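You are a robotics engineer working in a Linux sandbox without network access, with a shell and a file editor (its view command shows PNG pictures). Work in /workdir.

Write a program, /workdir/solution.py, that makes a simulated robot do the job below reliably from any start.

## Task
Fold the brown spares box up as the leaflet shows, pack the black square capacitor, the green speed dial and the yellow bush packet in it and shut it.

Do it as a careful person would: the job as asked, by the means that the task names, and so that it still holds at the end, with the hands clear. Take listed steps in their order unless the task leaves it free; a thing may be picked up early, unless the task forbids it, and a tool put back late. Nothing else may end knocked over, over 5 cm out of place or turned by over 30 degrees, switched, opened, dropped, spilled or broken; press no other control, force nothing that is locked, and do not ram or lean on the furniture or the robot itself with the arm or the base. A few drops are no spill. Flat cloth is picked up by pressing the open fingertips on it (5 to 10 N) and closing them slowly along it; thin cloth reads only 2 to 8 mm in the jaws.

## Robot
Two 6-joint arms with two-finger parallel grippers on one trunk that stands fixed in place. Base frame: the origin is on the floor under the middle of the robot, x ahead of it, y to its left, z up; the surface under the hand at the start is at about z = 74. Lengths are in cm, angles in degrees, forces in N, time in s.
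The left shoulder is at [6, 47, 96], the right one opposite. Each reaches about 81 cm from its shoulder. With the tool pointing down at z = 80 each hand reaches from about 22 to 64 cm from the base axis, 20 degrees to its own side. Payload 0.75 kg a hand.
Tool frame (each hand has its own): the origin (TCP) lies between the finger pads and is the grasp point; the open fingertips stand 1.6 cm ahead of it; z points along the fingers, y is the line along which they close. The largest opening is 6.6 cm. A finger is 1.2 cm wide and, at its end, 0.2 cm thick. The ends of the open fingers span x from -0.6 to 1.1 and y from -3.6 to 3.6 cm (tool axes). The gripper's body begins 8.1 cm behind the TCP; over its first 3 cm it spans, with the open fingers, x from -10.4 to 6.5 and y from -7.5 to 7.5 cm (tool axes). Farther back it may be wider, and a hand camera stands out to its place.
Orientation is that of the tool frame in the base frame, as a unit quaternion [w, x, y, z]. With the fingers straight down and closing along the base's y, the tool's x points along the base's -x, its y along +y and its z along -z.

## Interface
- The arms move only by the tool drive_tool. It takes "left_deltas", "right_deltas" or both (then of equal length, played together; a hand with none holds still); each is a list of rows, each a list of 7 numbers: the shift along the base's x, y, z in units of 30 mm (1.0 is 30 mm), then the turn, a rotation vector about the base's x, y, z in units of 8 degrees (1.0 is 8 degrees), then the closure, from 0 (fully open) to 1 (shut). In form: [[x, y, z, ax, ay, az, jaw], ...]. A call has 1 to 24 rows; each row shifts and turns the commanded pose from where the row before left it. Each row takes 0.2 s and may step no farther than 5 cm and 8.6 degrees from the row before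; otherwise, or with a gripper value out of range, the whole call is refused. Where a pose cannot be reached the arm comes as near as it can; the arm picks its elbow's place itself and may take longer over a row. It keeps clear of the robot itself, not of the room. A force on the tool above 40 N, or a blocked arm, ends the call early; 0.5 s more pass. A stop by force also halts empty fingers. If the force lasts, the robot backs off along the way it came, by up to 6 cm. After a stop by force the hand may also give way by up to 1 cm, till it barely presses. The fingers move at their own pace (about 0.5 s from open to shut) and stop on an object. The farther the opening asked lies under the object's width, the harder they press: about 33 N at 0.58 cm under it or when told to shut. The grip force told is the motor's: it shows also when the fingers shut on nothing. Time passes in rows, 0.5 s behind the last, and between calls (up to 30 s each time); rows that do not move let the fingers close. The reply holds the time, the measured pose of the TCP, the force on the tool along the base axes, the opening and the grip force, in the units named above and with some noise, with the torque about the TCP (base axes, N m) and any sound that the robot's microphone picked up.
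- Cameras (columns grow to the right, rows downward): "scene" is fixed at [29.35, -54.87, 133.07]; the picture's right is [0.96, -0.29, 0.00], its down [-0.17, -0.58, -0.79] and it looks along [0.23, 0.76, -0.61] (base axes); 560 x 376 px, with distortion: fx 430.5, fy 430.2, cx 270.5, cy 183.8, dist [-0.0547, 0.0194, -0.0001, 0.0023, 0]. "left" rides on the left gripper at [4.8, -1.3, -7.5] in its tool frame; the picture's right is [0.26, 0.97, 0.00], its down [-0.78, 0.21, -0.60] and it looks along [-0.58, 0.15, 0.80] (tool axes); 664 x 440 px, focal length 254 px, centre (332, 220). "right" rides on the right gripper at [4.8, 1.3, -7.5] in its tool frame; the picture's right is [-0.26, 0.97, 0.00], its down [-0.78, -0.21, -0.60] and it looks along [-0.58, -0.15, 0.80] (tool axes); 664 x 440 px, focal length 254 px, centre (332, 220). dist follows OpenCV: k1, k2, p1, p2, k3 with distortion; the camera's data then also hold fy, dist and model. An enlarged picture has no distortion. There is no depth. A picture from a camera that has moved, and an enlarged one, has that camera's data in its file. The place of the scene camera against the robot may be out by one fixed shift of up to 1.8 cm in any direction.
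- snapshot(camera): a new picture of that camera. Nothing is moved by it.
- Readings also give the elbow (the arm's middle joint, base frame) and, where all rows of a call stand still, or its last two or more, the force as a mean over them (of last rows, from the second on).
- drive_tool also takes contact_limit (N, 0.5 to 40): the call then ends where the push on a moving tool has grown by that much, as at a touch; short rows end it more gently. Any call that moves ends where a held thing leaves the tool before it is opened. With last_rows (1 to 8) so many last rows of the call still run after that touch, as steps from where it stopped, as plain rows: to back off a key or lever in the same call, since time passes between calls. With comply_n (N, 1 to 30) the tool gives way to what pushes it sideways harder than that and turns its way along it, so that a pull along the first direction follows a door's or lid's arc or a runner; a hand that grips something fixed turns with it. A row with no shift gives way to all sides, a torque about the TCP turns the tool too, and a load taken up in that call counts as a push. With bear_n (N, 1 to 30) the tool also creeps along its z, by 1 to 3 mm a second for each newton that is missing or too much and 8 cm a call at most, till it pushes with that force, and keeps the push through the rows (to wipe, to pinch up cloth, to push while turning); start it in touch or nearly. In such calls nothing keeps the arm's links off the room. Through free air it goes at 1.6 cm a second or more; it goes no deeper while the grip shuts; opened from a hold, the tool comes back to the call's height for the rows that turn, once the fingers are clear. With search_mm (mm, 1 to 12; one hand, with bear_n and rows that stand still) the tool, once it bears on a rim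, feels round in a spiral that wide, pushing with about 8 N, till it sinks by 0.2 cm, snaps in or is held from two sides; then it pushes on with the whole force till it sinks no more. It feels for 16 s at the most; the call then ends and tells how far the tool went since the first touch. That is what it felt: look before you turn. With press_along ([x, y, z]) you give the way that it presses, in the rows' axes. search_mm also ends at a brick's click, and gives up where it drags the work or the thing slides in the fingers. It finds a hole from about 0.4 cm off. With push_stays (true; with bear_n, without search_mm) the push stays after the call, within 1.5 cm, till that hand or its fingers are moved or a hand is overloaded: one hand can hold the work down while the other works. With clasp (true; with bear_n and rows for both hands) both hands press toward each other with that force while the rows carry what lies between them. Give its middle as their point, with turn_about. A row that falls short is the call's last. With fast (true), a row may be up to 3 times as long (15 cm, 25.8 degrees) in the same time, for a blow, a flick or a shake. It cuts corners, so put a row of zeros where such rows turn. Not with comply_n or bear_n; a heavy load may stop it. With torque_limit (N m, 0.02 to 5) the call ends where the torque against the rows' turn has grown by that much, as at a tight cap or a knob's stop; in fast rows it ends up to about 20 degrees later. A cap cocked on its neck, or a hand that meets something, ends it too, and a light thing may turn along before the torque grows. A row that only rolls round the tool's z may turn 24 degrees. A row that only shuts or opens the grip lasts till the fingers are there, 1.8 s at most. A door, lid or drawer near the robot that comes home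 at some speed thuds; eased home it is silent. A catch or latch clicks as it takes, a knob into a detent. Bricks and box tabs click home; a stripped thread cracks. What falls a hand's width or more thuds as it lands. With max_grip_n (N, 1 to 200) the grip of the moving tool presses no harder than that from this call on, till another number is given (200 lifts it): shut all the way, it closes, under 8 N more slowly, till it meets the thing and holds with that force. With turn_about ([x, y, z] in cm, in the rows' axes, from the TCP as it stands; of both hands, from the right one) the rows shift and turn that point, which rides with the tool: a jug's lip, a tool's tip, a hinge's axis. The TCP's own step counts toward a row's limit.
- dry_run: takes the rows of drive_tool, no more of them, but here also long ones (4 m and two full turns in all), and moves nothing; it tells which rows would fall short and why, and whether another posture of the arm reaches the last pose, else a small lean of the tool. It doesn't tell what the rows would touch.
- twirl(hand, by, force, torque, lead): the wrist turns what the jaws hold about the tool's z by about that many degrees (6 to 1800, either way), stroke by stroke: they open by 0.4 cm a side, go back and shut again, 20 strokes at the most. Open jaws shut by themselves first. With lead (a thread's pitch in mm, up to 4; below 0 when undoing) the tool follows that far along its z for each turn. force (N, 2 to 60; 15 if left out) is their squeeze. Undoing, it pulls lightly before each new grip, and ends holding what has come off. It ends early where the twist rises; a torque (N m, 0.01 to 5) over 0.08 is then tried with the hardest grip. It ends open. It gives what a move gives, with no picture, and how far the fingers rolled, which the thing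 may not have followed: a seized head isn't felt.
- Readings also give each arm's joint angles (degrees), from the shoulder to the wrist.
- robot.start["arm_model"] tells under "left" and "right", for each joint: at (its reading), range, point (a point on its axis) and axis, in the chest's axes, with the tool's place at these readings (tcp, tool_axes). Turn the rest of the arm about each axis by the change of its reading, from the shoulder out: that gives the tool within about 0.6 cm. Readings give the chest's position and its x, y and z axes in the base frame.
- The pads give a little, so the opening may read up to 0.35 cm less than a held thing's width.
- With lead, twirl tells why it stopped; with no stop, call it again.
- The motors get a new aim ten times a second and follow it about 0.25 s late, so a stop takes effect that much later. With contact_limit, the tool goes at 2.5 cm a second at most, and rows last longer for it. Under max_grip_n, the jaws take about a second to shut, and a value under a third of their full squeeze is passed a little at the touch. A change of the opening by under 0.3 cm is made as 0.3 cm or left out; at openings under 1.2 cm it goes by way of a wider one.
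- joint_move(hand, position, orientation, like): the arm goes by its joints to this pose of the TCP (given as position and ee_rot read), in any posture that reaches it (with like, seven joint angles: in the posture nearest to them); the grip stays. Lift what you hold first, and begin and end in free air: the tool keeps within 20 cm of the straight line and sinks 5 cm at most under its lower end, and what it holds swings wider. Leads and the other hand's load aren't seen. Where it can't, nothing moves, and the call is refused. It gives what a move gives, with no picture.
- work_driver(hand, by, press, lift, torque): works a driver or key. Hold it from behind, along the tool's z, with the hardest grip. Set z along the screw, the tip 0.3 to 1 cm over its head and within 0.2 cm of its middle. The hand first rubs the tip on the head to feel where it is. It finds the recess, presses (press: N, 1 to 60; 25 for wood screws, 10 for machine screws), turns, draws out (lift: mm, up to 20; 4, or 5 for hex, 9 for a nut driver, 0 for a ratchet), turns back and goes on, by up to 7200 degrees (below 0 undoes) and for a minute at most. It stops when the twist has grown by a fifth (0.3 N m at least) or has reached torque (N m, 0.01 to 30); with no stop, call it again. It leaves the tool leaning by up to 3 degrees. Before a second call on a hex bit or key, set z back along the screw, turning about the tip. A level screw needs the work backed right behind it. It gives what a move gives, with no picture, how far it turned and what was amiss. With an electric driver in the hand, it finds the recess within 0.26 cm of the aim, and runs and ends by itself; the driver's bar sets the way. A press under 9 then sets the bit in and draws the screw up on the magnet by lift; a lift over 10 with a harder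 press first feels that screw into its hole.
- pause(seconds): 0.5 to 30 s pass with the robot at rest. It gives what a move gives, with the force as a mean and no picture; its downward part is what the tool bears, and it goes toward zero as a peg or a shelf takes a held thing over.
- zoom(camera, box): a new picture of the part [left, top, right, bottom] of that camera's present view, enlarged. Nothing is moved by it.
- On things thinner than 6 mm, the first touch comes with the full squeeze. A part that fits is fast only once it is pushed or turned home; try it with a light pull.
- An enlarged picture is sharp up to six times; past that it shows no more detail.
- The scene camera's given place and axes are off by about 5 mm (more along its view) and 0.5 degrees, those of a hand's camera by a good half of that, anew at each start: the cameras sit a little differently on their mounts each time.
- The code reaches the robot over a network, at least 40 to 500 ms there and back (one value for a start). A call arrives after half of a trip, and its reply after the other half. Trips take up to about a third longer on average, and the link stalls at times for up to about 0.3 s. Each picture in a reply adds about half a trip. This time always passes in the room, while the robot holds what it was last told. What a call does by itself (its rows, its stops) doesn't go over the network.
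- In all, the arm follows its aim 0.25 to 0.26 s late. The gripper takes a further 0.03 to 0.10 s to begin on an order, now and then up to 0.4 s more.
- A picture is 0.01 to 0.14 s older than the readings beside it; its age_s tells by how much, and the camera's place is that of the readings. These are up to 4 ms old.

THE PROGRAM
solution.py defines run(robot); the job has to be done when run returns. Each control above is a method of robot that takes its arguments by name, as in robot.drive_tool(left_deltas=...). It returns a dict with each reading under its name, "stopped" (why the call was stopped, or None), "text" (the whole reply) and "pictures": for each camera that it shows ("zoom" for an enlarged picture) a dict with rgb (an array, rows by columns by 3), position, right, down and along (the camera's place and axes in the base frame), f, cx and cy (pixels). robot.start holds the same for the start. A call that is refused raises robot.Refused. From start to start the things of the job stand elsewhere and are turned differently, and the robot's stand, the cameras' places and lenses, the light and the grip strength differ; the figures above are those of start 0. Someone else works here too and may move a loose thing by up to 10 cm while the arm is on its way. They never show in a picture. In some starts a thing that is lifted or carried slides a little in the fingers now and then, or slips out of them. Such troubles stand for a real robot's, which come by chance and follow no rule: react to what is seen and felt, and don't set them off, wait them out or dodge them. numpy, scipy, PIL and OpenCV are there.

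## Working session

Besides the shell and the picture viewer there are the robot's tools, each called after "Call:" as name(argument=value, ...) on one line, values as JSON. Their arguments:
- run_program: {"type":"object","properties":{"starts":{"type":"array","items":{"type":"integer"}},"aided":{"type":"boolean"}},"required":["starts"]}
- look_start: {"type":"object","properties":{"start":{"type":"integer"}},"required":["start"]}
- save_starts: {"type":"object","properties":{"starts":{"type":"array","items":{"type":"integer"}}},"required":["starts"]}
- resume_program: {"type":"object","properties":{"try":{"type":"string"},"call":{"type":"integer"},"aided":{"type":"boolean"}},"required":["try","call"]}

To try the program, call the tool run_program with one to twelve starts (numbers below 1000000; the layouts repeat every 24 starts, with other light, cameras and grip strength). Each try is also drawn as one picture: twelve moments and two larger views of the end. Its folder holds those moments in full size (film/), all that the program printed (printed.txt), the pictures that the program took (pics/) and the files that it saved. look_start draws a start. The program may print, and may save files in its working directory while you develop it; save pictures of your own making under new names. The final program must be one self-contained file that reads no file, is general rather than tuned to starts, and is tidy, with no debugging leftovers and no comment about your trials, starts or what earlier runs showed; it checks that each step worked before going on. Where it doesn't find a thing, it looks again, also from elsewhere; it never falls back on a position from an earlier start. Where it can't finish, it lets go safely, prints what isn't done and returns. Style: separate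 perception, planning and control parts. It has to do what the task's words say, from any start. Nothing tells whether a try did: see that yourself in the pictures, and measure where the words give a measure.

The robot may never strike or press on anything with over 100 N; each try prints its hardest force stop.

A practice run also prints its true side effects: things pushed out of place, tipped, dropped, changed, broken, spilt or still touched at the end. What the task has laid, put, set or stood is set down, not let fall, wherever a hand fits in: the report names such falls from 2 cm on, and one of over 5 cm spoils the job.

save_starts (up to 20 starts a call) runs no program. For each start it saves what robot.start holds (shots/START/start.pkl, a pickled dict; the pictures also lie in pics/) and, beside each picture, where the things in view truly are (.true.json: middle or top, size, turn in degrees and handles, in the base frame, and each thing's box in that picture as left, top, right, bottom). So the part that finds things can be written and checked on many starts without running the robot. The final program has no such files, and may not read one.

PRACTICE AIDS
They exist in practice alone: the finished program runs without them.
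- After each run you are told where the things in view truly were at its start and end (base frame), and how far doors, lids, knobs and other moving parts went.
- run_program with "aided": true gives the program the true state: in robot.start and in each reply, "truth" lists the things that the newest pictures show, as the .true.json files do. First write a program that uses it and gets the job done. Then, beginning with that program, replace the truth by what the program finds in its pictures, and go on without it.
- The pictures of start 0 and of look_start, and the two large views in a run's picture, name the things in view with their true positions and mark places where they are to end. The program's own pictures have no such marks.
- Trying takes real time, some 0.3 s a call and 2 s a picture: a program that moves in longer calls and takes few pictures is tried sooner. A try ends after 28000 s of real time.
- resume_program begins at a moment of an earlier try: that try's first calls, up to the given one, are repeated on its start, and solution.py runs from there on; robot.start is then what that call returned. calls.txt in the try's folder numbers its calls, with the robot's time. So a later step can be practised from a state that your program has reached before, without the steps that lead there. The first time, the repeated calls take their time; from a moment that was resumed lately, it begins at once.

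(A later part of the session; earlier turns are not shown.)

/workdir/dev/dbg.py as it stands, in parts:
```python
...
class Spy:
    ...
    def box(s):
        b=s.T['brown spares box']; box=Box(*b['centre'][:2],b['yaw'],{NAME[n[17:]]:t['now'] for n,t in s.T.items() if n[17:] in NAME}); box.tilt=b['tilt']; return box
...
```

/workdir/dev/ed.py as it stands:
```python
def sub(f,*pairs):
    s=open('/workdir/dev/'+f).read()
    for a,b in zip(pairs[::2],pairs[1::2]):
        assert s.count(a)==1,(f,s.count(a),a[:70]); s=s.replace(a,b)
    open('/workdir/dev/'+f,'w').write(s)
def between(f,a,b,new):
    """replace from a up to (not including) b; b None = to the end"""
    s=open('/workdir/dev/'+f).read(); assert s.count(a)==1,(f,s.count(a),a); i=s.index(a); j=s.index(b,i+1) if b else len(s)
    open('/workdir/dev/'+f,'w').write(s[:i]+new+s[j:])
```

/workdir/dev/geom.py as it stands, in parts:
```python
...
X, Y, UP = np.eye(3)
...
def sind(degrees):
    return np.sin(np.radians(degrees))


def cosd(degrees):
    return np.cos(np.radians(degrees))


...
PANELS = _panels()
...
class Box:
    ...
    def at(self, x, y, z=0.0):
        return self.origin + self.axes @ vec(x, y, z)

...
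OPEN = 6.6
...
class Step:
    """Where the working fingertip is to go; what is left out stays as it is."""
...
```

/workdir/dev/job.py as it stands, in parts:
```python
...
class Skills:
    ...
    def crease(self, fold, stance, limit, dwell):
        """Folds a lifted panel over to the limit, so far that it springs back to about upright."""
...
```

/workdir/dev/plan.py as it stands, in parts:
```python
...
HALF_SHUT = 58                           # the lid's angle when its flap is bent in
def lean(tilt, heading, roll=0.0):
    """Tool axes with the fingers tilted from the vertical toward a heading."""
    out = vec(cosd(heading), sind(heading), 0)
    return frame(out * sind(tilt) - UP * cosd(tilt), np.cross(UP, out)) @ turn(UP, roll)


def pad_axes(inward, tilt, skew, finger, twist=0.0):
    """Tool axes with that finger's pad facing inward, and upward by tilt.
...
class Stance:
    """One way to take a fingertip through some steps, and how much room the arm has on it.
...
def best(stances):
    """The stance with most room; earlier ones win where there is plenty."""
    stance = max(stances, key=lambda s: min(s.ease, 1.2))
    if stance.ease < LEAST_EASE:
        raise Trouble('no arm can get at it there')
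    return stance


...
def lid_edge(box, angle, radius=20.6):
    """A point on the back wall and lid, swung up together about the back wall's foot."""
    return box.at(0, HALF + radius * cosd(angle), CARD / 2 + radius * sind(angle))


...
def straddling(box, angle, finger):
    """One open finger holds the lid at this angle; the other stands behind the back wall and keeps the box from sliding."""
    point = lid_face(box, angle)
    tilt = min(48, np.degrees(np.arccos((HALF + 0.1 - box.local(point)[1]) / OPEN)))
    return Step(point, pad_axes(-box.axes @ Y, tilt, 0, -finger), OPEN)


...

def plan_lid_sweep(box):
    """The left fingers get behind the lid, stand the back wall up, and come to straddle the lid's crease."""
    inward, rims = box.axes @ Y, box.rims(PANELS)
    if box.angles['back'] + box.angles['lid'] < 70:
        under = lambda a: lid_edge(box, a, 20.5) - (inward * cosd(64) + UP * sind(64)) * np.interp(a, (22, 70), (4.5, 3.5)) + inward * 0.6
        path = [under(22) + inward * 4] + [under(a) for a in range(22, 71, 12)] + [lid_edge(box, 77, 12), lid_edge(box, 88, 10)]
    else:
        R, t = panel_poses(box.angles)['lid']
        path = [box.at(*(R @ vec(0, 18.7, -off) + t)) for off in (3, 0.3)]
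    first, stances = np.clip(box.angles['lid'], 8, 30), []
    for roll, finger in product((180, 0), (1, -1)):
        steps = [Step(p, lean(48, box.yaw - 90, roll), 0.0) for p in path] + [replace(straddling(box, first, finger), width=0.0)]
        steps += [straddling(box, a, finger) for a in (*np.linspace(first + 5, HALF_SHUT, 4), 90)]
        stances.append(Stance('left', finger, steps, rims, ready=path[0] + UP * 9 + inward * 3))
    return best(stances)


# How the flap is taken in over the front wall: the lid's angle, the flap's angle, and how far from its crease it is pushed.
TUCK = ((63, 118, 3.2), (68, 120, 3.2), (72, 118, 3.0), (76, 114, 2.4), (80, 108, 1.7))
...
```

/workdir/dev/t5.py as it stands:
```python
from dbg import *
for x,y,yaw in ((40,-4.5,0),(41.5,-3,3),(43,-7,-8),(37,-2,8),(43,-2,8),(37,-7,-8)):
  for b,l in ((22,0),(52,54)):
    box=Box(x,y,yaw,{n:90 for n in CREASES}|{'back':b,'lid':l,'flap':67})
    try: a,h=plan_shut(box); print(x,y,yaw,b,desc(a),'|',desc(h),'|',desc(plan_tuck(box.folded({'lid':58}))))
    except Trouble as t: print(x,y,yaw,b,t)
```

Call:
resume_program(try="079_start10", call=908, aided=true)

```text
start 10: the program ran to its end; ended at 1600 s after 53 calls; force stops 0; side effects: none; picture: runs/082_start10/film.png
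truly, at the start (base frame, cm): brown spares box middle [41.6, 16.0, 74.1], turned -23.0 degrees; black square capacitor middle [64.7, 25.5, 74.9], turned 84.0 degrees; brown spares box inside top [41.7, 16.1, 74.3], turned -23.0 degrees; green speed dial middle [61.8, 10.0, 74.9], turned -155.0 degrees; yellow bush packet middle [63.3, -2.4, 74.9], turned 51.0 degrees; brown spares box left back ear middle [35.9, 30.1, 74.1], turned to 0.0 degrees (shut 90.0, open 0.0); brown spares box left lid wing middle [41.0, 39.6, 74.1], turned to 0.0 degrees (shut 90.0, open 0.0); brown spares box back wall middle [45.8, 26.0, 74.1], turned to -0.0 degrees (shut 90.0, open 0.0); brown spares box lid middle [49.9, 35.4, 74.1], turned to 0.0 degrees (shut 90.0, open 0.0); brown spares box left side middle [31.7, 20.2, 74.1], turned to -0.0 degrees (shut 90.0, open 0.0); brown spares box lid flap middle [53.7, 44.5, 74.1], turned to 0.0 degrees (shut 90.0, open 0.0); long spacer middle [41.8, 56.5, 78.6], turned 90.0 degrees; brown spares box right lid wing middle [59.0, 31.9, 74.1], turned to 0.0 degrees (shut 90.0, open 0.0); brown spares box right back ear middle [55.8, 21.7, 74.1], turned to 0.0 degrees (shut 90.0, open 0.0); brass thumb nut middle [36.8, 56.5, 75.5], turned 90.0 degrees; brown spares box inner wall middle [35.1, 0.6, 74.1], turned to -0.0 degrees (shut 90.0, open 0.0)
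truly, at the end (base frame, cm): brown spares box inside top [42.3, -3.4, 74.3], turned 4.0 degrees; brown spares box wall top middle [42.8, -11.4, 79.5], turned to 74.9 degrees (shut 90.0, open 0.0); brown spares box lid middle [42.3, -2.8, 79.1], turned to 94.7 degrees (shut 90.0, open 0.0); brown spares box left lid wing middle [34.9, -3.5, 77.1], turned to 99.7 degrees (shut 90.0, open 0.0); brown spares box left side middle [34.2, -4.0, 76.8], turned to 91.4 degrees (shut 90.0, open 0.0); brown spares box inner wall middle [42.8, -11.0, 77.0], turned to 104.0 degrees (shut 90.0, open 0.0); brown spares box front wall middle [42.8, -11.7, 76.8], turned to 89.7 degrees (shut 90.0, open 0.0); brown spares box lid flap middle [42.8, -10.5, 76.6], turned to 85.1 degrees (shut 90.0, open 0.0); brown spares box back wall middle [41.8, 4.7, 76.8], turned to 87.8 degrees (shut 90.0, open 0.0); brown spares box right side middle [50.5, -3.0, 76.8], turned to 89.7 degrees (shut 90.0, open 0.0); small folded blue t-shirt middle [45.0, -32.0, 77.1], turned -89.0 degrees; small folded grey t-shirt middle [45.3, -31.6, 75.0], turned -91.0 degrees; leaflet middle [82.3, 13.2, 87.3], turned -90.0 degrees
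truly, parts that move: brown spares box left back ear turns from 90 (shut) to 0 (open) degrees: 0 at the start, 0 to 90.1 on the way, 89.5 at the end; brown spares box left lid wing turns from 90 (shut) to 0 (open) degrees: 0 at the start, 0 to 100.4 on the way, 99.7 at the end; brown spares box back wall turns from 90 (shut) to 0 (open) degrees: -0 at the start, -0 to 90.5 on the way, 87.8 at the end; brown spares box lid turns from 90 (shut) to 0 (open) degrees: 0 at the start, -0.4 to 94.7 on the way, 94.7 at the end; brown spares box left side turns from 90 (shut) to 0 (open) degrees: -0 at the start, -0 to 91.5 on the way, 91.4 at the end; brown spares box lid flap turns from 90 (shut) to 0 (open) degrees: 0 at the start, 0 to 108.3 on the way, 85.1 at the end; brown spares box right lid wing turns from 90 (shut) to 0 (open) degrees: 0 at the start, 0 to 100.9 on the way, 98.4 at the end; brown spares box right back ear turns from 90 (shut) to 0 (open) degrees: 0 at the start, 0 to 99.4 on the way, 89.5 at the end
```

```bash
cd /workdir/dev; ./L 1 220 | tail -8; ./M 082 920 975 150
```

```text
## runs/082_start10
start 1509.7 [38.96, 10.06, 108.69]
resumed 079_start10/ck/1509.7.pkl step 16
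> shut G 1547s c933 q0.55/71 (41.7,-3.3,2) back=83(+7) lid=63(-8) 
> press_lid L 1600s c961 q0.93/186 (41.9,-2.9,4) back=88 lid=95(-5) flap=85(+8) fbe=90(-4) 
END 1599.8
920 l[-0.2 13.1 11.4] F[1 -0 1] w0.0 box=(42.0,-3.4,3)
921 l[-0.2 13.1 10.4] F[1 0 0] w0.0 
922 l[-0.4 10.7 8.9] F[-3 2 1] w0.0 
923 l[0.1 6.2 9.8] F[-3 5 2] w0.0 back=72 lid=56 nbe=89 fbe=99 box=(42.1,-3.4,3)
924 l[-0.1 5.5 10.1] F[0 -1 2] w6.6 back=74 fbe=96 fw=100
925 l[-0 4.7 9.9] F[-4 5 9] w6.5 back=80 lid=55 fbe=89 fw=99
926 l[-0.1 4.5 8.4] F[-3 3 3] w6.6 back=83 lid=62 fw=98
927 l[-0.1 4.1 8] F[-4 3 2] w6.6 back=84 lid=65 box=(42.1,-3.4,2)
928 l[-0.1 4.1 7.8] F[-3 3 2] w6.6 lid=67
929 l[-0.1 3.9 8] F[-3 4 -2] w6.6 back=87 lid=62 nbe=90
930 r[-6.6 -3.6 5.8] F[1 3 -3] w0.0 back=86 ns=91 box=(42.1,-3.5,2)
931 r[-9.9 -13.8 12.5] F[1 3 -2] w0.0 back=85 lid=63 box=(42.1,-3.7,2)
932 r[-8.2 -12.4 26.2] F[0 -0 -3] w6.6 back=83 nbe=89 box=(42.1,-3.9,2)
934 r[-0.1 -15 13.9] F[1 -1 1] w0.0 
935 r[0 -7.5 14.8] F[-1 -1 0] w0.0 box=(42.1,-4.0,2)
936 r[0 -7.7 13.9] F[-0 0 2] w0.0 flap=44
937 r[-0 -7.4 12.4] F[-1 -1 3] w0.0 back=84 lid=64 flap=64
938 r[0.1 -6.9 11.5] F[-3 -4 2] w0.0 flap=79 box=(42.2,-4.0,3)
939 r[0.4 -6.1 11] F[-4 -5 3] w0.0 back=83 lid=63 flap=100 box=(42.4,-3.9,3)
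940 l[0.2 3.3 8] F[-1 3 0] w6.6 r[0.4 -6.4 9.4] F[1 -2 2] w0.0 back=84 lid=67 flap=105 box=(42.4,-3.8,3)
941 l[0.2 3.2 7.3] F[-3 5 5] w6.6 r[0.3 -6.6 7.9] F[1 -2 2] w0.0 back=85 lid=72 flap=108 nbe=90 box=(42.4,-3.7,3)
942 l[0.3 3.1 6.9] F[-3 4 5] w6.6 r[0.3 -6.8 7.2] F[1 -2 1] w0.0 back=86 lid=76 flap=107 box=(42.4,-3.6,3)
943 l[0.3 3.1 6.4] F[-2 5 4] w6.6 r[0.4 -7.3 6.8] F[1 -2 3] w0.0 back=87 lid=81 flap=94 box=(42.4,-3.5,3)
944 l[0.3 3 6.1] F[-3 4 4] w6.6 r[0.1 -7.4 6.4] F[0 -1 2] w0.0 lid=84 flap=92 box=(42.4,-3.4,3)
945 r[-0.1 -11.2 9.3] F[2 1 -2] w0.0 box=(42.4,-3.5,3)
946 l[0.2 2.9 6] F[-2 4 4] w6.6 lid=85
947 l[0.2 2.8 5.5] F[-3 4 5] w6.6 back=88 lid=90 flap=90
948 r[-0.4 -4.8 11.9] F[-3 -2 0] w0.0 flap=89
949 r[0.2 -4.9 9.6] F[0 -0 2] w0.0 
950 r[0.2 -4.9 8.5] F[1 -1 2] w0.0 
951 r[0 -5 6.5] F[1 0 2] w0.0 lid=91
952 r[0.1 -5 5.4] F[-4 -3 9] w0.0 b5 lid=95 flap=85 fbe=90 box=(42.4,-3.5,4)
953 r[0.1 -5 5.4] F[1 1 7] w0.0 b5 
955 r[0 -5.1 8.6] F[-0 0 -3] w0.0 box=(42.4,-3.6,3)
956 l[-0.1 6.3 9.7] F[5 -5 -2] w6.6 box=(42.3,-3.5,4)
957 l[1.6 16.3 29.3] F[-0 -1 -3] w6.6 r[-7.8 -7 29.5] F[1 1 -3] w6.6 
```

```bash
cd /workdir/dev; python - <<'E'
from ed import *
between('plan.py','def plan_lid_sweep(','# How the flap is taken in','''def plan_lid_sweep(box):
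    """The left fingers get behind the lid, stand the back wall up, and come to straddle the lid's crease."""
    inward, rims, stances = box.axes @ Y, box.rims(PANELS), []
    under = lambda a: lid_edge(box, a, 20.5) - (inward * cosd(64) + UP * sind(64)) * np.interp(a, (22, 70), (4.5, 3.5)) + inward * 0.6
    lifting = [under(22) + inward * 4, *map(under, range(22, 71, 12)), lid_edge(box, 77, 12), lid_edge(box, 88, 10)]
    for roll, finger in product((180, 0), (1, -1)):
        if box.angles['back'] + box.angles['lid'] < 75:
            steps = [Step(point, lean(48, box.yaw - 90, roll), 0.0) for point in lifting] + [replace(straddling(box, 8, finger), width=0.0)]
            steps += [straddling(box, angle, finger) for angle in (13, 28, 43)]
        else:
            steps = [Step(box.at(0, y, 8.4), pad_axes(-inward, 55, 0, -finger), OPEN) for y in (17, 11, 8, 6.3, 4.8)]
        steps += [straddling(box, angle, finger) for angle in (HALF_SHUT, 90)]
        stances.append(Stance('left', finger, steps, rims, ready=steps[0].point + UP * 9 + inward * 3))
    return best(stances)


''')
E
python t5.py | cut -c1-70
```

```text
40 -4.5 0 22 l tilt48 az-90 x[ 0.  -0.7  0.7] f-1 e1.5 | r tilt55 az30
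40 -4.5 0 52 l tilt55 az-90 x[-1.  0. -0.] f-1 e1.7 | r tilt55 az30 x[
41.5 -3 3 22 l tilt48 az-87 x[ 0.  -0.7  0.7] f-1 e1.5 | r tilt55 az33
41.5 -3 3 52 l tilt55 az-87 x[-1.  -0.1  0. ] f-1 e1.7 | r tilt55 az33
43 -7 -8 22 l tilt48 az-98 x[-0.1 -0.7  0.7] f-1 e1.5 | r tilt55 az22 
43 -7 -8 52 l tilt55 az-98 x[-1.   0.1  0. ] f-1 e1.7 | r tilt55 az22 
37 -2 8 22 l tilt48 az-82 x[ 0.1 -0.7  0.7] f-1 e1.5 | r tilt50 az38 x
37 -2 8 52 l tilt55 az-82 x[-1.  -0.1  0. ] f-1 e1.5 | r tilt50 az38 x
43 -2 8 22 l tilt48 az-82 x[ 0.1 -0.7  0.7] f-1 e1.5 | r tilt55 az38 x
43 -2 8 52 l tilt55 az-82 x[-1.  -0.1  0. ] f-1 e1.7 | r tilt55 az38 x
37 -7 -8 22 l tilt48 az-98 x[-0.1 -0.7  0.7] f-1 e1.5 | r tilt50 az47 
37 -7 -8 52 l tilt55 az-98 x[-1.   0.1  0. ] f-1 e1.7 | r tilt50 az47 
```

Call:
run_program(starts=[24,25,26,31,33,43], aided=true)

```text
start 24: the program ran to its end; ended at 2101 s after 1251 calls; force stops 4, the hardest at 44 N; side effects: none; picture: runs/083_start24/film.png
truly, at the start (base frame, cm): brown spares box middle [37.1, 3.4, 74.1], turned -4.0 degrees; black square capacitor middle [58.7, 20.3, 74.9], turned 47.0 degrees; brown spares box inside top [37.1, 3.6, 74.3], turned -4.0 degrees; green speed dial middle [56.0, 27.1, 74.9], turned 176.0 degrees; yellow bush packet middle [59.9, 10.9, 74.9], turned 162.0 degrees; brown spares box lid flap middle [39.0, 34.3, 74.1], turned to 0.0 degrees (shut 90.0, open 0.0); brown spares box right lid wing middle [48.2, 24.2, 74.1], turned to 0.0 degrees (shut 90.0, open 0.0); brown spares box lid middle [38.4, 24.5, 74.1], turned to 0.0 degrees (shut 90.0, open 0.0); brown spares box left front ear middle [25.7, -6.6, 74.1], turned to -0.0 degrees (shut 90.0, open 0.0); brown spares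 box left side middle [26.3, 4.1, 74.1], turned to -0.0 degrees (shut 90.0, open 0.0); brown spares box front wall middle [36.4, -7.4, 74.1], turned to -0.0 degrees (shut 90.0, open 0.0); brown spares box wall top middle [36.2, -10.4, 74.1], turned to -0.0 degrees (shut 90.0, open 0.0); long spacer middle [36.8, 56.5, 78.6], turned 90.0 degrees; brown spares box inner wall middle [36.1, -13.3, 74.1], turned to 0.0 degrees (shut 90.0, open 0.0); brown spares box left lid wing middle [28.7, 25.4, 74.1], turned to 0.0 degrees (shut 90.0, open 0.0); brown spares box left back ear middle [27.0, 14.8, 74.1], turned to 0.0 degrees (shut 90.0, open 0.0)
truly, at the end (base frame, cm): brown spares box middle [42.3, 1.4, 74.2], turned 6.0 degrees; black square capacitor middle [60.7, 19.3, 74.9], turned 74.0 degrees; brown spares box inside top [42.3, 1.6, 74.4], turned 6.0 degrees; green speed dial middle [60.2, 26.4, 74.9], turned -164.0 degrees; yellow bush packet middle [59.9, 10.9, 74.9], turned 162.0 degrees; brown spares box inner wall middle [43.2, -8.0, 80.0], turned to 93.2 degrees (shut 90.0, open 0.0); brown spares box right back ear middle [47.7, 10.0, 77.6], turned to 85.6 degrees (shut 90.0, open 0.0); brown spares box wall top middle [43.5, -10.2, 78.7], turned to 12.2 degrees (shut 90.0, open 0.0); brown spares box left back ear middle [33.6, 9.3, 78.0], turned to 73.1 degrees (shut 90.0, open 0.0); brown spares box left front ear middle [33.2, -10.3, 76.0], turned to -6.4 degrees (shut 90.0, open 0.0); brown spares box left side middle [32.4, 0.4, 76.2], turned to 46.9 degrees (shut 90.0, open 0.0); brown spares box lid middle [40.2, 22.4, 74.2], turned to -0.0 degrees (shut 90.0, open 0.0); brown spares box front wall middle [43.3, -8.4, 76.3], turned to 50.5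 degrees (shut 90.0, open 0.0); brown spares box back wall middle [41.2, 12.2, 74.2], turned to 0.4 degrees (shut 90.0, open 0.0); brown spares box right lid wing middle [49.9, 23.7, 74.2], turned to 0.2 degrees (shut 90.0, open 0.0); brown spares box left lid wing middle [30.5, 21.8, 74.2], turned to 1.0 degrees (shut 90.0, open 0.0)
truly, parts that move: brown spares box lid flap turns from 90 (shut) to 0 (open) degrees: 0 at the start, 0 to 0.5 on the way, 0.5 at the end; brown spares box right lid wing turns from 90 (shut) to 0 (open) degrees: 0 at the start, 0 to 0.2 on the way, 0.2 at the end; brown spares box lid turns from 90 (shut) to 0 (open) degrees: 0 at the start, -0.5 to 1.1 on the way, -0 at the end; brown spares box left front ear turns from 90 (shut) to 0 (open) degrees: -0 at the start, -39 to -0 on the way, -6.4 at the end; brown spares box left side turns from 90 (shut) to 0 (open) degrees: -0 at the start, -0 to 149.4 on the way, 46.9 at the end; brown spares box front wall turns from 90 (shut) to 0 (open) degrees: -0 at the start, -0 to 88.2 on the way, 50.5 at the end; brown spares box wall top turns from 90 (shut) to 0 (open) degrees: -0 at the start, -2 to 25.9 on the way, 12.2 at the end; brown spares box inner wall turns from 90 (shut) to 0 (open) degrees: 0 at the start, 0 to 154.4 on the way, 93.2 at the end

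start 25: the program ran to its end; ended at 1073 s after 703 calls; force stops 2, the hardest at 71 N; side effects: parcel roll is still touched; picture: runs/083_start25/film.png
truly, at the start (base frame, cm): brown spares box middle [38.6, 16.5, 74.1], turned 21.0 degrees; black square capacitor middle [60.5, 15.8, 74.9], turned -176.0 degrees; brown spares box inside top [38.5, 16.6, 74.3], turned 21.0 degrees; green speed dial middle [60.6, 6.0, 74.9], turned -134.0 degrees; yellow bush packet middle [58.4, -7.5, 74.9], turned 177.0 degrees; brown spares box right back ear middle [44.7, 30.4, 74.1], turned to 0.0 degrees (shut 90.0, open 0.0); brown spares box back wall middle [34.6, 26.5, 74.1], turned to -0.0 degrees (shut 90.0, open 0.0); brown spares box right side middle [48.6, 20.4, 74.1], turned to -0.0 degrees (shut 90.0, open 0.0); brown spares box right lid wing middle [39.8, 40.0, 74.1], turned to 0.0 degrees (shut 90.0, open 0.0); brown spares box lid middle [30.8, 36.1, 74.1], turned to 0.0 degrees (shut 90.0, open 0.0); brown spares box left back ear middle [24.6, 22.5, 74.1], turned to 0.0 degrees (shut 90.0, open 0.0); brown spares box right front ear middle [52.6, 10.4, 74.1], turned to -0.0 degrees (shut 90.0, open 0.0); brown spares box left lid wing middle [21.6, 32.9, 74.1], turned to 0.0 degrees (shut 90.0, open 0.0); brown spares box lid flap middle [27.2, 45.3, 74.1], turned to 0.0 degrees (shut 90.0, open 0.0); long spacer middle [36.8, 56.5, 78.6], turned 90.0 degrees; brown spares box left side middle [28.5, 12.5, 74.1], turned to -0.0 degrees (shut 90.0, open 0.0)
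truly, at the end (base frame, cm): brown spares box middle [39.4, 17.9, 96.0], turned 163.0 degrees; black square capacitor middle [60.5, 15.8, 74.9], turned -176.0 degrees; brown spares box inside top [39.3, 17.7, 96.0], turned 163.0 degrees; green speed dial middle [60.6, 6.0, 74.9], turned -134.0 degrees; yellow bush packet middle [58.4, -7.5, 74.9], turned 177.0 degrees; brown spares box wall top middle [37.3, 26.7, 105.7], turned to 23.7 degrees (shut 90.0, open 0.0); brown spares box front wall middle [38.2, 25.6, 103.1], turned to 32.1 degrees (shut 90.0, open 0.0); brown spares box left front ear middle [42.3, 21.5, 104.6], turned to 88.9 degrees (shut 90.0, open 0.0); brown spares box inner wall middle [36.1, 24.4, 106.7], turned to 65.9 degrees (shut 90.0, open 0.0); brown spares box right front ear middle [32.8, 24.4, 100.5], turned to 82.5 degrees (shut 90.0, open 0.0); brown spares box left side middle [45.2, 14.4, 101.2], turned to 89.9 degrees (shut 90.0, open 0.0); brown spares box left back ear middle [43.0, 8.3, 95.0], turned to 77.2 degrees (shut 90.0, open 0.0); brown spares box right back ear middle [33.4, 10.7, 90.4], turned to 70.2 degrees (shut 90.0, open 0.0); brown spares box right side middle [30.8, 18.7, 94.3], turned to 84.9 degrees (shut 90.0, open 0.0); brown spares box back wall middle [39.8, 9.2, 89.6], turned to 0.1 degrees (shut 90.0, open 0.0); brown spares box lid middle [40.2, 0.8, 83.6], turned to 0.7 degrees (shut 90.0, open 0.0)
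truly, parts that move: brown spares box right back ear turns from 90 (shut) to 0 (open) degrees: 0 at the start, -25.1 to 145.2 on the way, 70.2 at the end; brown spares box back wall turns from 90 (shut) to 0 (open) degrees: -0 at the start, -2 to 3.7 on the way, 0.1 at the end; brown spares box right side turns from 90 (shut) to 0 (open) degrees: -0 at the start, -0 to 145.3 on the way, 84.9 at the end; brown spares box right lid wing turns from 90 (shut) to 0 (open) degrees: 0 at the start, 0 to 1.4 on the way, 1.4 at the end; brown spares box lid turns from 90 (shut) to 0 (open) degrees: 0 at the start, -0.8 to 3 on the way, 0.7 at the end; brown spares box left back ear turns from 90 (shut) to 0 (open) degrees: 0 at the start, -44.5 to 151.2 on the way, 77.2 at the end; brown spares box right front ear turns from 90 (shut) to 0 (open) degrees: -0 at the start, -25.1 to 139.5 on the way, 82.5 at the end; brown spares box left lid wing turns from 90 (shut) to 0 (open) degrees: 0 at the start, 0 to 0.4 on the way, 0.4 at the end

start 26: the program ran to its end; ended at 332 s after 198 calls; force stops 3, the hardest at 43 N; side effects: none; picture: runs/083_start26/film.png
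truly, at the start (base frame, cm): brown spares box middle [35.8, 4.2, 74.1], turned 31.0 degrees; black square capacitor middle [56.5, 31.6, 74.9], turned 74.0 degrees; brown spares box inside top [35.7, 4.3, 74.3], turned 31.0 degrees; green speed dial middle [58.4, -0.5, 74.9], turned -169.0 degrees; yellow bush packet middle [54.0, 12.6, 74.9], turned -157.0 degrees; brown spares box left front ear middle [31.9, -10.6, 74.1], turned to -0.0 degrees (shut 90.0, open 0.0); brown spares box front wall middle [41.3, -5.2, 74.1], turned to -0.0 degrees (shut 90.0, open 0.0); brown spares box wall top middle [42.8, -7.7, 74.1], turned to -0.0 degrees (shut 90.0, open 0.0); brown spares box left side middle [26.4, -1.3, 74.1], turned to -0.0 degrees (shut 90.0, open 0.0); brown spares box inner wall middle [44.3, -10.3, 74.1], turned to 0.0 degrees (shut 90.0, open 0.0); brown spares box right lid wing middle [33.2, 27.6, 74.1], turned to 0.0 degrees (shut 90.0, open 0.0); brown spares box right front ear middle [50.5, 0.4, 74.1], turned to -0.0 degrees (shut 90.0, open 0.0); brown spares box right back ear middle [39.6, 18.9, 74.1], turned to 0.0 degrees (shut 90.0, open 0.0); brown spares box right side middle [45.1, 9.7, 74.1], turned to -0.0 degrees (shut 90.0, open 0.0); brown spares box left back ear middle [21.0, 7.9, 74.1], turned to 0.0 degrees (shut 90.0, open 0.0); brown spares box back wall middle [30.3, 13.5, 74.1], turned to -0.0 degrees (shut 90.0, open 0.0)
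truly, at the end (base frame, cm): brown spares box middle [34.1, 9.9, 74.2], turned 14.0 degrees; black square capacitor middle [56.5, 31.6, 74.9], turned 74.0 degrees; brown spares box inside top [34.1, 10.1, 74.3], turned 14.0 degrees; green speed dial middle [58.4, -0.5, 74.9], turned -169.0 degrees; yellow bush packet middle [54.0, 12.6, 74.9], turned -157.0 degrees; brown spares box right back ear middle [40.5, 22.6, 76.6], turned to -1.3 degrees (shut 90.0, open 0.0); brown spares box right lid wing middle [38.5, 33.1, 74.2], turned to 0.2 degrees (shut 90.0, open 0.0); brown spares box lid middle [29.1, 30.5, 74.1], turned to 0.0 degrees (shut 90.0, open 0.0); brown spares box back wall middle [31.6, 20.4, 74.1], turned to 0.0 degrees (shut 90.0, open 0.0); brown spares box left front ear middle [26.2, -3.1, 74.2], turned to 0.1 degrees (shut 90.0, open 0.0); brown spares box left side middle [23.6, 7.3, 74.2], turned to 1.2 degrees (shut 90.0, open 0.0); brown spares box right side middle [43.0, 12.1, 76.6], turned to 69.1 degrees (shut 90.0, open 0.0); brown spares box front wall middle [36.7, -0.6, 74.2], turned to -0.0 degrees (shut 90.0, open 0.0); brown spares box wall top middle [37.5, -3.5, 74.2], turned to 0.2 degrees (shut 90.0, open 0.0); brown spares box lid flap middle [26.7, 40.0, 74.2], turned to 0.0 degrees (shut 90.0, open 0.0); brown spares box left lid wing middle [19.5, 28.4, 74.2], turned to 0.1 degrees (shut 90.0, open 0.0)
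truly, parts that move: brown spares box left front ear turns from 90 (shut) to 0 (open) degrees: -0 at the start, -0 to 0.2 on the way, 0.1 at the end; brown spares box front wall turns from 90 (shut) to 0 (open) degrees: -0 at the start, -0 to 1.6 on the way, -0 at the end; brown spares box wall top turns from 90 (shut) to 0 (open) degrees: -0 at the start, -0 to 0.2 on the way, 0.2 at the end; brown spares box left side turns from 90 (shut) to 0 (open) degrees: -0 at the start, -0 to 8.5 on the way, 1.2 at the end; brown spares box inner wall turns from 90 (shut) to 0 (open) degrees: 0 at the start, 0 to 0 on the way, -0 at the end; brown spares box right lid wing turns from 90 (shut) to 0 (open) degrees: 0 at the start, 0 to 0.2 on the way, 0.2 at the end; brown spares box right front ear turns from 90 (shut) to 0 (open) degrees: -0 at the start, -1.3 to -0 on the way, -1.3 at the end; brown spares box right back ear turns from 90 (shut) to 0 (open) degrees: 0 at the start, -1.3 to 0 on the way, -1.3 at the end

start 31: the program ran to its end; ended at 1213 s after 676 calls; force stops 2, the hardest at 40 N; side effects: none; picture: runs/083_start31/film.png
truly, at the start (base frame, cm): brown spares box middle [39.9, 8.8, 74.1], turned 38.0 degrees; black square capacitor middle [59.2, 18.9, 74.9], turned 4.0 degrees; brown spares box inside top [39.8, 8.9, 74.3], turned 38.0 degrees; green speed dial middle [61.7, -8.3, 74.9], turned 129.0 degrees; yellow bush packet middle [50.8, 27.4, 74.9], turned -132.0 degrees; brown spares box left front ear middle [38.2, -6.3, 74.1], turned to -0.0 degrees (shut 90.0, open 0.0); brown spares box left side middle [31.5, 2.1, 74.1], turned to -0.0 degrees (shut 90.0, open 0.0); brown spares box right back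 ear middle [41.7, 23.9, 74.1], turned to 0.0 degrees (shut 90.0, open 0.0); brown spares box front wall middle [46.7, 0.3, 74.1], turned to -0.0 degrees (shut 90.0, open 0.0); brown spares box wall top middle [48.5, -2.0, 74.1], turned to -0.0 degrees (shut 90.0, open 0.0); brown spares box right lid wing middle [34.2, 31.7, 74.1], turned to 0.0 degrees (shut 90.0, open 0.0); brown spares box back wall middle [33.2, 17.3, 74.1], turned to -0.0 degrees (shut 90.0, open 0.0); brown spares box inner wall middle [50.4, -4.3, 74.1], turned to -0.0 degrees (shut 90.0, open 0.0); brown spares box lid middle [26.8, 25.3, 74.1], turned to -0.0 degrees (shut 90.0, open 0.0); brown spares box right side middle [48.4, 15.5, 74.1], turned to -0.0 degrees (shut 90.0, open 0.0); brown spares box left back ear middle [24.8, 10.5, 74.1], turned to 0.0 degrees (shut 90.0, open 0.0)
truly, at the end (base frame, cm): brown spares box middle [41.0, 0.6, 74.2], turned 1.0 degrees; black square capacitor middle [59.8, 18.7, 74.9], turned 1.0 degrees; brown spares box inside top [41.0, 0.7, 74.3], turned 1.0 degrees; green speed dial middle [61.7, -8.3, 74.9], turned 129.0 degrees; yellow bush packet middle [57.1, 27.9, 75.6], turned -50.0 degrees; brown spares box inner wall middle [41.2, -8.5, 79.9], turned to 76.2 degrees (shut 90.0, open 0.0); brown spares box wall top middle [41.2, -10.9, 78.7], turned to 32.3 degrees (shut 90.0, open 0.0); brown spares box left front ear middle [35.9, -7.4, 76.9], turned to 88.3 degrees (shut 90.0, open 0.0); brown spares box left side middle [32.8, 0.4, 76.8], turned to 87.9 degrees (shut 90.0, open 0.0); brown spares box front wall middle [41.2, -9.2, 76.3], turned to 52.0 degrees (shut 90.0, open 0.0); brown spares box right back ear middle [46.2, 8.7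, 76.9], turned to 85.5 degrees (shut 90.0, open 0.0); brown spares box left back ear middle [35.5, 9.0, 76.9], turned to 76.3 degrees (shut 90.0, open 0.0); brown spares box right front ear middle [46.5, -7.3, 76.9], turned to 87.0 degrees (shut 90.0, open 0.0); brown spares box lid middle [40.7, 21.7, 74.1], turned to -0.0 degrees (shut 90.0, open 0.0); brown spares box back wall middle [40.8, 11.4, 74.2], turned to 0.0 degrees (shut 90.0, open 0.0); brown spares box right lid wing middle [50.4, 22.2, 74.4], turned to 8.0 degrees (shut 90.0, open 0.0)
truly, parts that move: brown spares box left front ear turns from 90 (shut) to 0 (open) degrees: -0 at the start, -36.2 to 152.8 on the way, 88.3 at the end; brown spares box left side turns from 90 (shut) to 0 (open) degrees: -0 at the start, -0 to 148.7 on the way, 87.9 at the end; brown spares box right back ear turns from 90 (shut) to 0 (open) degrees: 0 at the start, -33.2 to 145.9 on the way, 85.5 at the end; brown spares box front wall turns from 90 (shut) to 0 (open) degrees: -0 at the start, -0 to 90.5 on the way, 52 at the end; brown spares box wall top turns from 90 (shut) to 0 (open) degrees: -0 at the start, -2.3 to 60.7 on the way, 32.3 at the end; brown spares box right lid wing turns from 90 (shut) to 0 (open) degrees: 0 at the start, 0 to 9 on the way, 8 at the end; brown spares box back wall turns from 90 (shut) to 0 (open) degrees: -0 at the start, -1.4 to 2.5 on the way, 0 at the end; brown spares box inner wall turns from 90 (shut) to 0 (open) degrees: -0 at the start, -0 to 138 on the way, 76.2 at the end

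start 33: the program ran to its end; ended at 1520 s after 986 calls; force stops 1, the hardest at 60 N; side effects: none; picture: runs/083_start33/film.png
truly, at the start (base frame, cm): brown spares box middle [41.0, 11.5, 74.1], turned 18.0 degrees; black square capacitor middle [57.9, 25.3, 74.9], turned -60.0 degrees; brown spares box inside top [41.0, 11.6, 74.3], turned 18.0 degrees; green speed dial middle [62.0, 13.5, 74.9], turned 118.0 degrees; yellow bush packet middle [59.8, -6.3, 74.9], turned 172.0 degrees; brown spares box left front ear middle [34.2, -2.1, 74.1], turned to -0.0 degrees (shut 90.0, open 0.0); brown spares box wall top middle [45.4, -1.6, 74.1], turned to -0.0 degrees (shut 90.0, open 0.0); brown spares box front wall middle [44.4, 1.2, 74.1], turned to -0.0 degrees (shut 90.0, open 0.0); brown spares box inner wall middle [46.3, -4.4, 74.1], turned to -0.0 degrees (shut 90.0, open 0.0); brown spares box left side middle [30.8, 8.1, 74.1], turned to -0.0 degrees (shut 90.0, open 0.0); brown spares box lid middle [34.4, 31.5, 74.1], turned to 0.0 degrees (shut 90.0, open 0.0); brown spares box back wall middle [37.6, 21.8, 74.1], turned to -0.0 degrees (shut 90.0, open 0.0); brown spares box right lid wing middle [43.5, 34.9, 74.1], turned to 0.0 degrees (shut 90.0, open 0.0); brown spares box right back ear middle [47.9, 25.1, 74.1], turned to 0.0 degrees (shut 90.0, open 0.0); brown spares box left lid wing middle [25.0, 28.8, 74.1], turned to 0.0 degrees (shut 90.0, open 0.0); brown spares box lid flap middle [31.3, 40.9, 74.1], turned to 0.0 degrees (shut 90.0, open 0.0)
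truly, at the end (base frame, cm): brown spares box inside top [41.5, -4.2, 74.3], turned 7.0 degrees; brown spares box wall top middle [42.5, -12.2, 79.5], turned to 75.7 degrees (shut 90.0, open 0.0); brown spares box lid middle [41.4, -3.7, 79.1], turned to 94.5 degrees (shut 90.0, open 0.0); brown spares box left lid wing middle [34.1, -4.9, 77.1], turned to 98.6 degrees (shut 90.0, open 0.0); brown spares box left side middle [33.5, -5.4, 76.8], turned to 91.4 degrees (shut 90.0, open 0.0); brown spares box back wall middle [40.4, 3.8, 76.8], turned to 87.8 degrees (shut 90.0, open 0.0); brown spares box inner wall middle [42.4, -11.8, 77.0], turned to 103.3 degrees (shut 90.0, open 0.0); brown spares box front wall middle [42.5, -12.5, 76.8], turned to 89.7 degrees (shut 90.0, open 0.0); brown spares box lid flap middle [42.4, -11.4, 76.6], turned to 85.4 degrees (shut 90.0, open 0.0); brown spares box right side middle [49.6, -3.4, 76.8], turned to 89.7 degrees (shut 90.0, open 0.0); small folded blue t-shirt middle [40.0, -32.0, 77.1], turned -89.0 degrees; small folded grey t-shirt middle [40.3, -31.5, 75.0], turned -91.0 degrees; leaflet middle [77.7, 14.0, 87.3], turned -90.0 degrees
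truly, parts that move: brown spares box left front ear turns from 90 (shut) to 0 (open) degrees: -0 at the start, -49 to 150.7 on the way, 89.6 at the end; brown spares box wall top turns from 90 (shut) to 0 (open) degrees: -0 at the start, -2.8 to 81.4 on the way, 75.7 at the end; brown spares box front wall turns from 90 (shut) to 0 (open) degrees: -0 at the start, -0 to 90.5 on the way, 89.7 at the end; brown spares box inner wall turns from 90 (shut) to 0 (open) degrees: -0 at the start, -0 to 137.1 on the way, 103.3 at the end; brown spares box left side turns from 90 (shut) to 0 (open) degrees: -0 at the start, -0 to 152 on the way, 91.4 at the end; brown spares box lid turns from 90 (shut) to 0 (open) degrees: 0 at the start, -0.5 to 94.7 on the way, 94.5 at the end; brown spares box back wall turns from 90 (shut) to 0 (open) degrees: -0 at the start, -1.5 to 90.5 on the way, 87.8 at the end; brown spares box right lid wing turns from 90 (shut) to 0 (open) degrees: 0 at the start, 0 to 172 on the way, 102.5 at the end

start 43: the program ran to its end; ended at 2154 s after 1118 calls; force stops 0; side effects: none; picture: runs/083_start43/film.png
truly, at the start (base frame, cm): brown spares box middle [42.3, 6.1, 74.1], turned -6.0 degrees; black square capacitor middle [61.2, 16.7, 74.9], turned -112.0 degrees; brown spares box inside top [42.3, 6.3, 74.3], turned -6.0 degrees; green speed dial middle [55.4, -13.1, 74.9], turned -7.0 degrees; yellow bush packet middle [62.4, 8.5, 74.9], turned 84.0 degrees; brown spares box inner wall middle [40.6, -10.6, 74.1], turned to -0.0 degrees (shut 90.0, open 0.0); brown spares box wall top middle [40.9, -7.6, 74.1], turned to -0.0 degrees (shut 90.0, open 0.0); brown spares box left front ear middle [30.4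, -3.5, 74.1], turned to -0.0 degrees (shut 90.0, open 0.0); brown spares box front wall middle [41.2, -4.7, 74.1], turned to -0.0 degrees (shut 90.0, open 0.0); brown spares box left back ear middle [32.6, 17.9, 74.1], turned to 0.0 degrees (shut 90.0, open 0.0); brown spares box left lid wing middle [34.7, 28.4, 74.1], turned to 0.0 degrees (shut 90.0, open 0.0); brown spares box left side middle [31.5, 7.2, 74.1], turned to -0.0 degrees (shut 90.0, open 0.0); brown spares box right front ear middle [51.9, -5.7, 74.1], turned to -0.0 degrees (shut 90.0, open 0.0); brown spares box back wall middle [43.3, 16.9, 74.1], turned to -0.0 degrees (shut 90.0, open 0.0); brown spares box lid middle [44.4, 27.1, 74.1], turned to 0.0 degrees (shut 90.0, open 0.0); small folded blue t-shirt middle [45.0, -37.0, 77.1], turned -89.0 degrees
truly, at the end (base frame, cm): brown spares box wall top middle [40.1, -12.3, 79.6], turned to 73.9 degrees (shut 90.0, open 0.0); brown spares box inner wall middle [40.1, -11.9, 77.0], turned to 105.0 degrees (shut 90.0, open 0.0); brown spares box front wall middle [40.1, -12.6, 76.8], turned to 89.7 degrees (shut 90.0, open 0.0); brown spares box lid middle [39.9, -3.7, 79.1], turned to 94.6 degrees (shut 90.0, open 0.0); brown spares box lid flap middle [40.1, -11.5, 76.6], turned to 85.2 degrees (shut 90.0, open 0.0); brown spares box back wall middle [39.7, 3.8, 76.8], turned to 87.8 degrees (shut 90.0, open 0.0); brown spares box left lid wing middle [32.6, -4.1, 77.1], turned to 102.0 degrees (shut 90.0, open 0.0); brown spares box left side middle [31.8, -4.6, 76.8], turned to 91.4 degrees (shut 90.0, open 0.0); brown spares box right side middle [48.1, -4.3, 76.8], turned to 89.7 degrees (shut 90.0, open 0.0); small folded blue t-shirt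 middle [45.0, -37.0, 77.1], turned -89.0 degrees; small folded grey t-shirt middle [45.3, -36.6, 75.0], turned -91.0 degrees
truly, parts that move: brown spares box inner wall turns from 90 (shut) to 0 (open) degrees: -0 at the start, -0 to 134 on the way, 105 at the end; brown spares box wall top turns from 90 (shut) to 0 (open) degrees: -0 at the start, -2.6 to 81.3 on the way, 73.9 at the end; brown spares box left front ear turns from 90 (shut) to 0 (open) degrees: -0 at the start, -41.2 to 152.7 on the way, 89.6 at the end; brown spares box front wall turns from 90 (shut) to 0 (open) degrees: -0 at the start, -0 to 90.5 on the way, 89.7 at the end; brown spares box left back ear turns from 90 (shut) to 0 (open) degrees: 0 at the start, -41.1 to 152.3 on the way, 89.5 at the end; brown spares box left lid wing turns from 90 (shut) to 0 (open) degrees: 0 at the start, 0 to 171.6 on the way, 102 at the end; brown spares box left side turns from 90 (shut) to 0 (open) degrees: -0 at the start, -0 to 149.9 on the way, 91.4 at the end; brown spares box right front ear turns from 90 (shut) to 0 (open) degrees: -0 at the start, -28.3 to 144.6 on the way, 89.6 at the end
```

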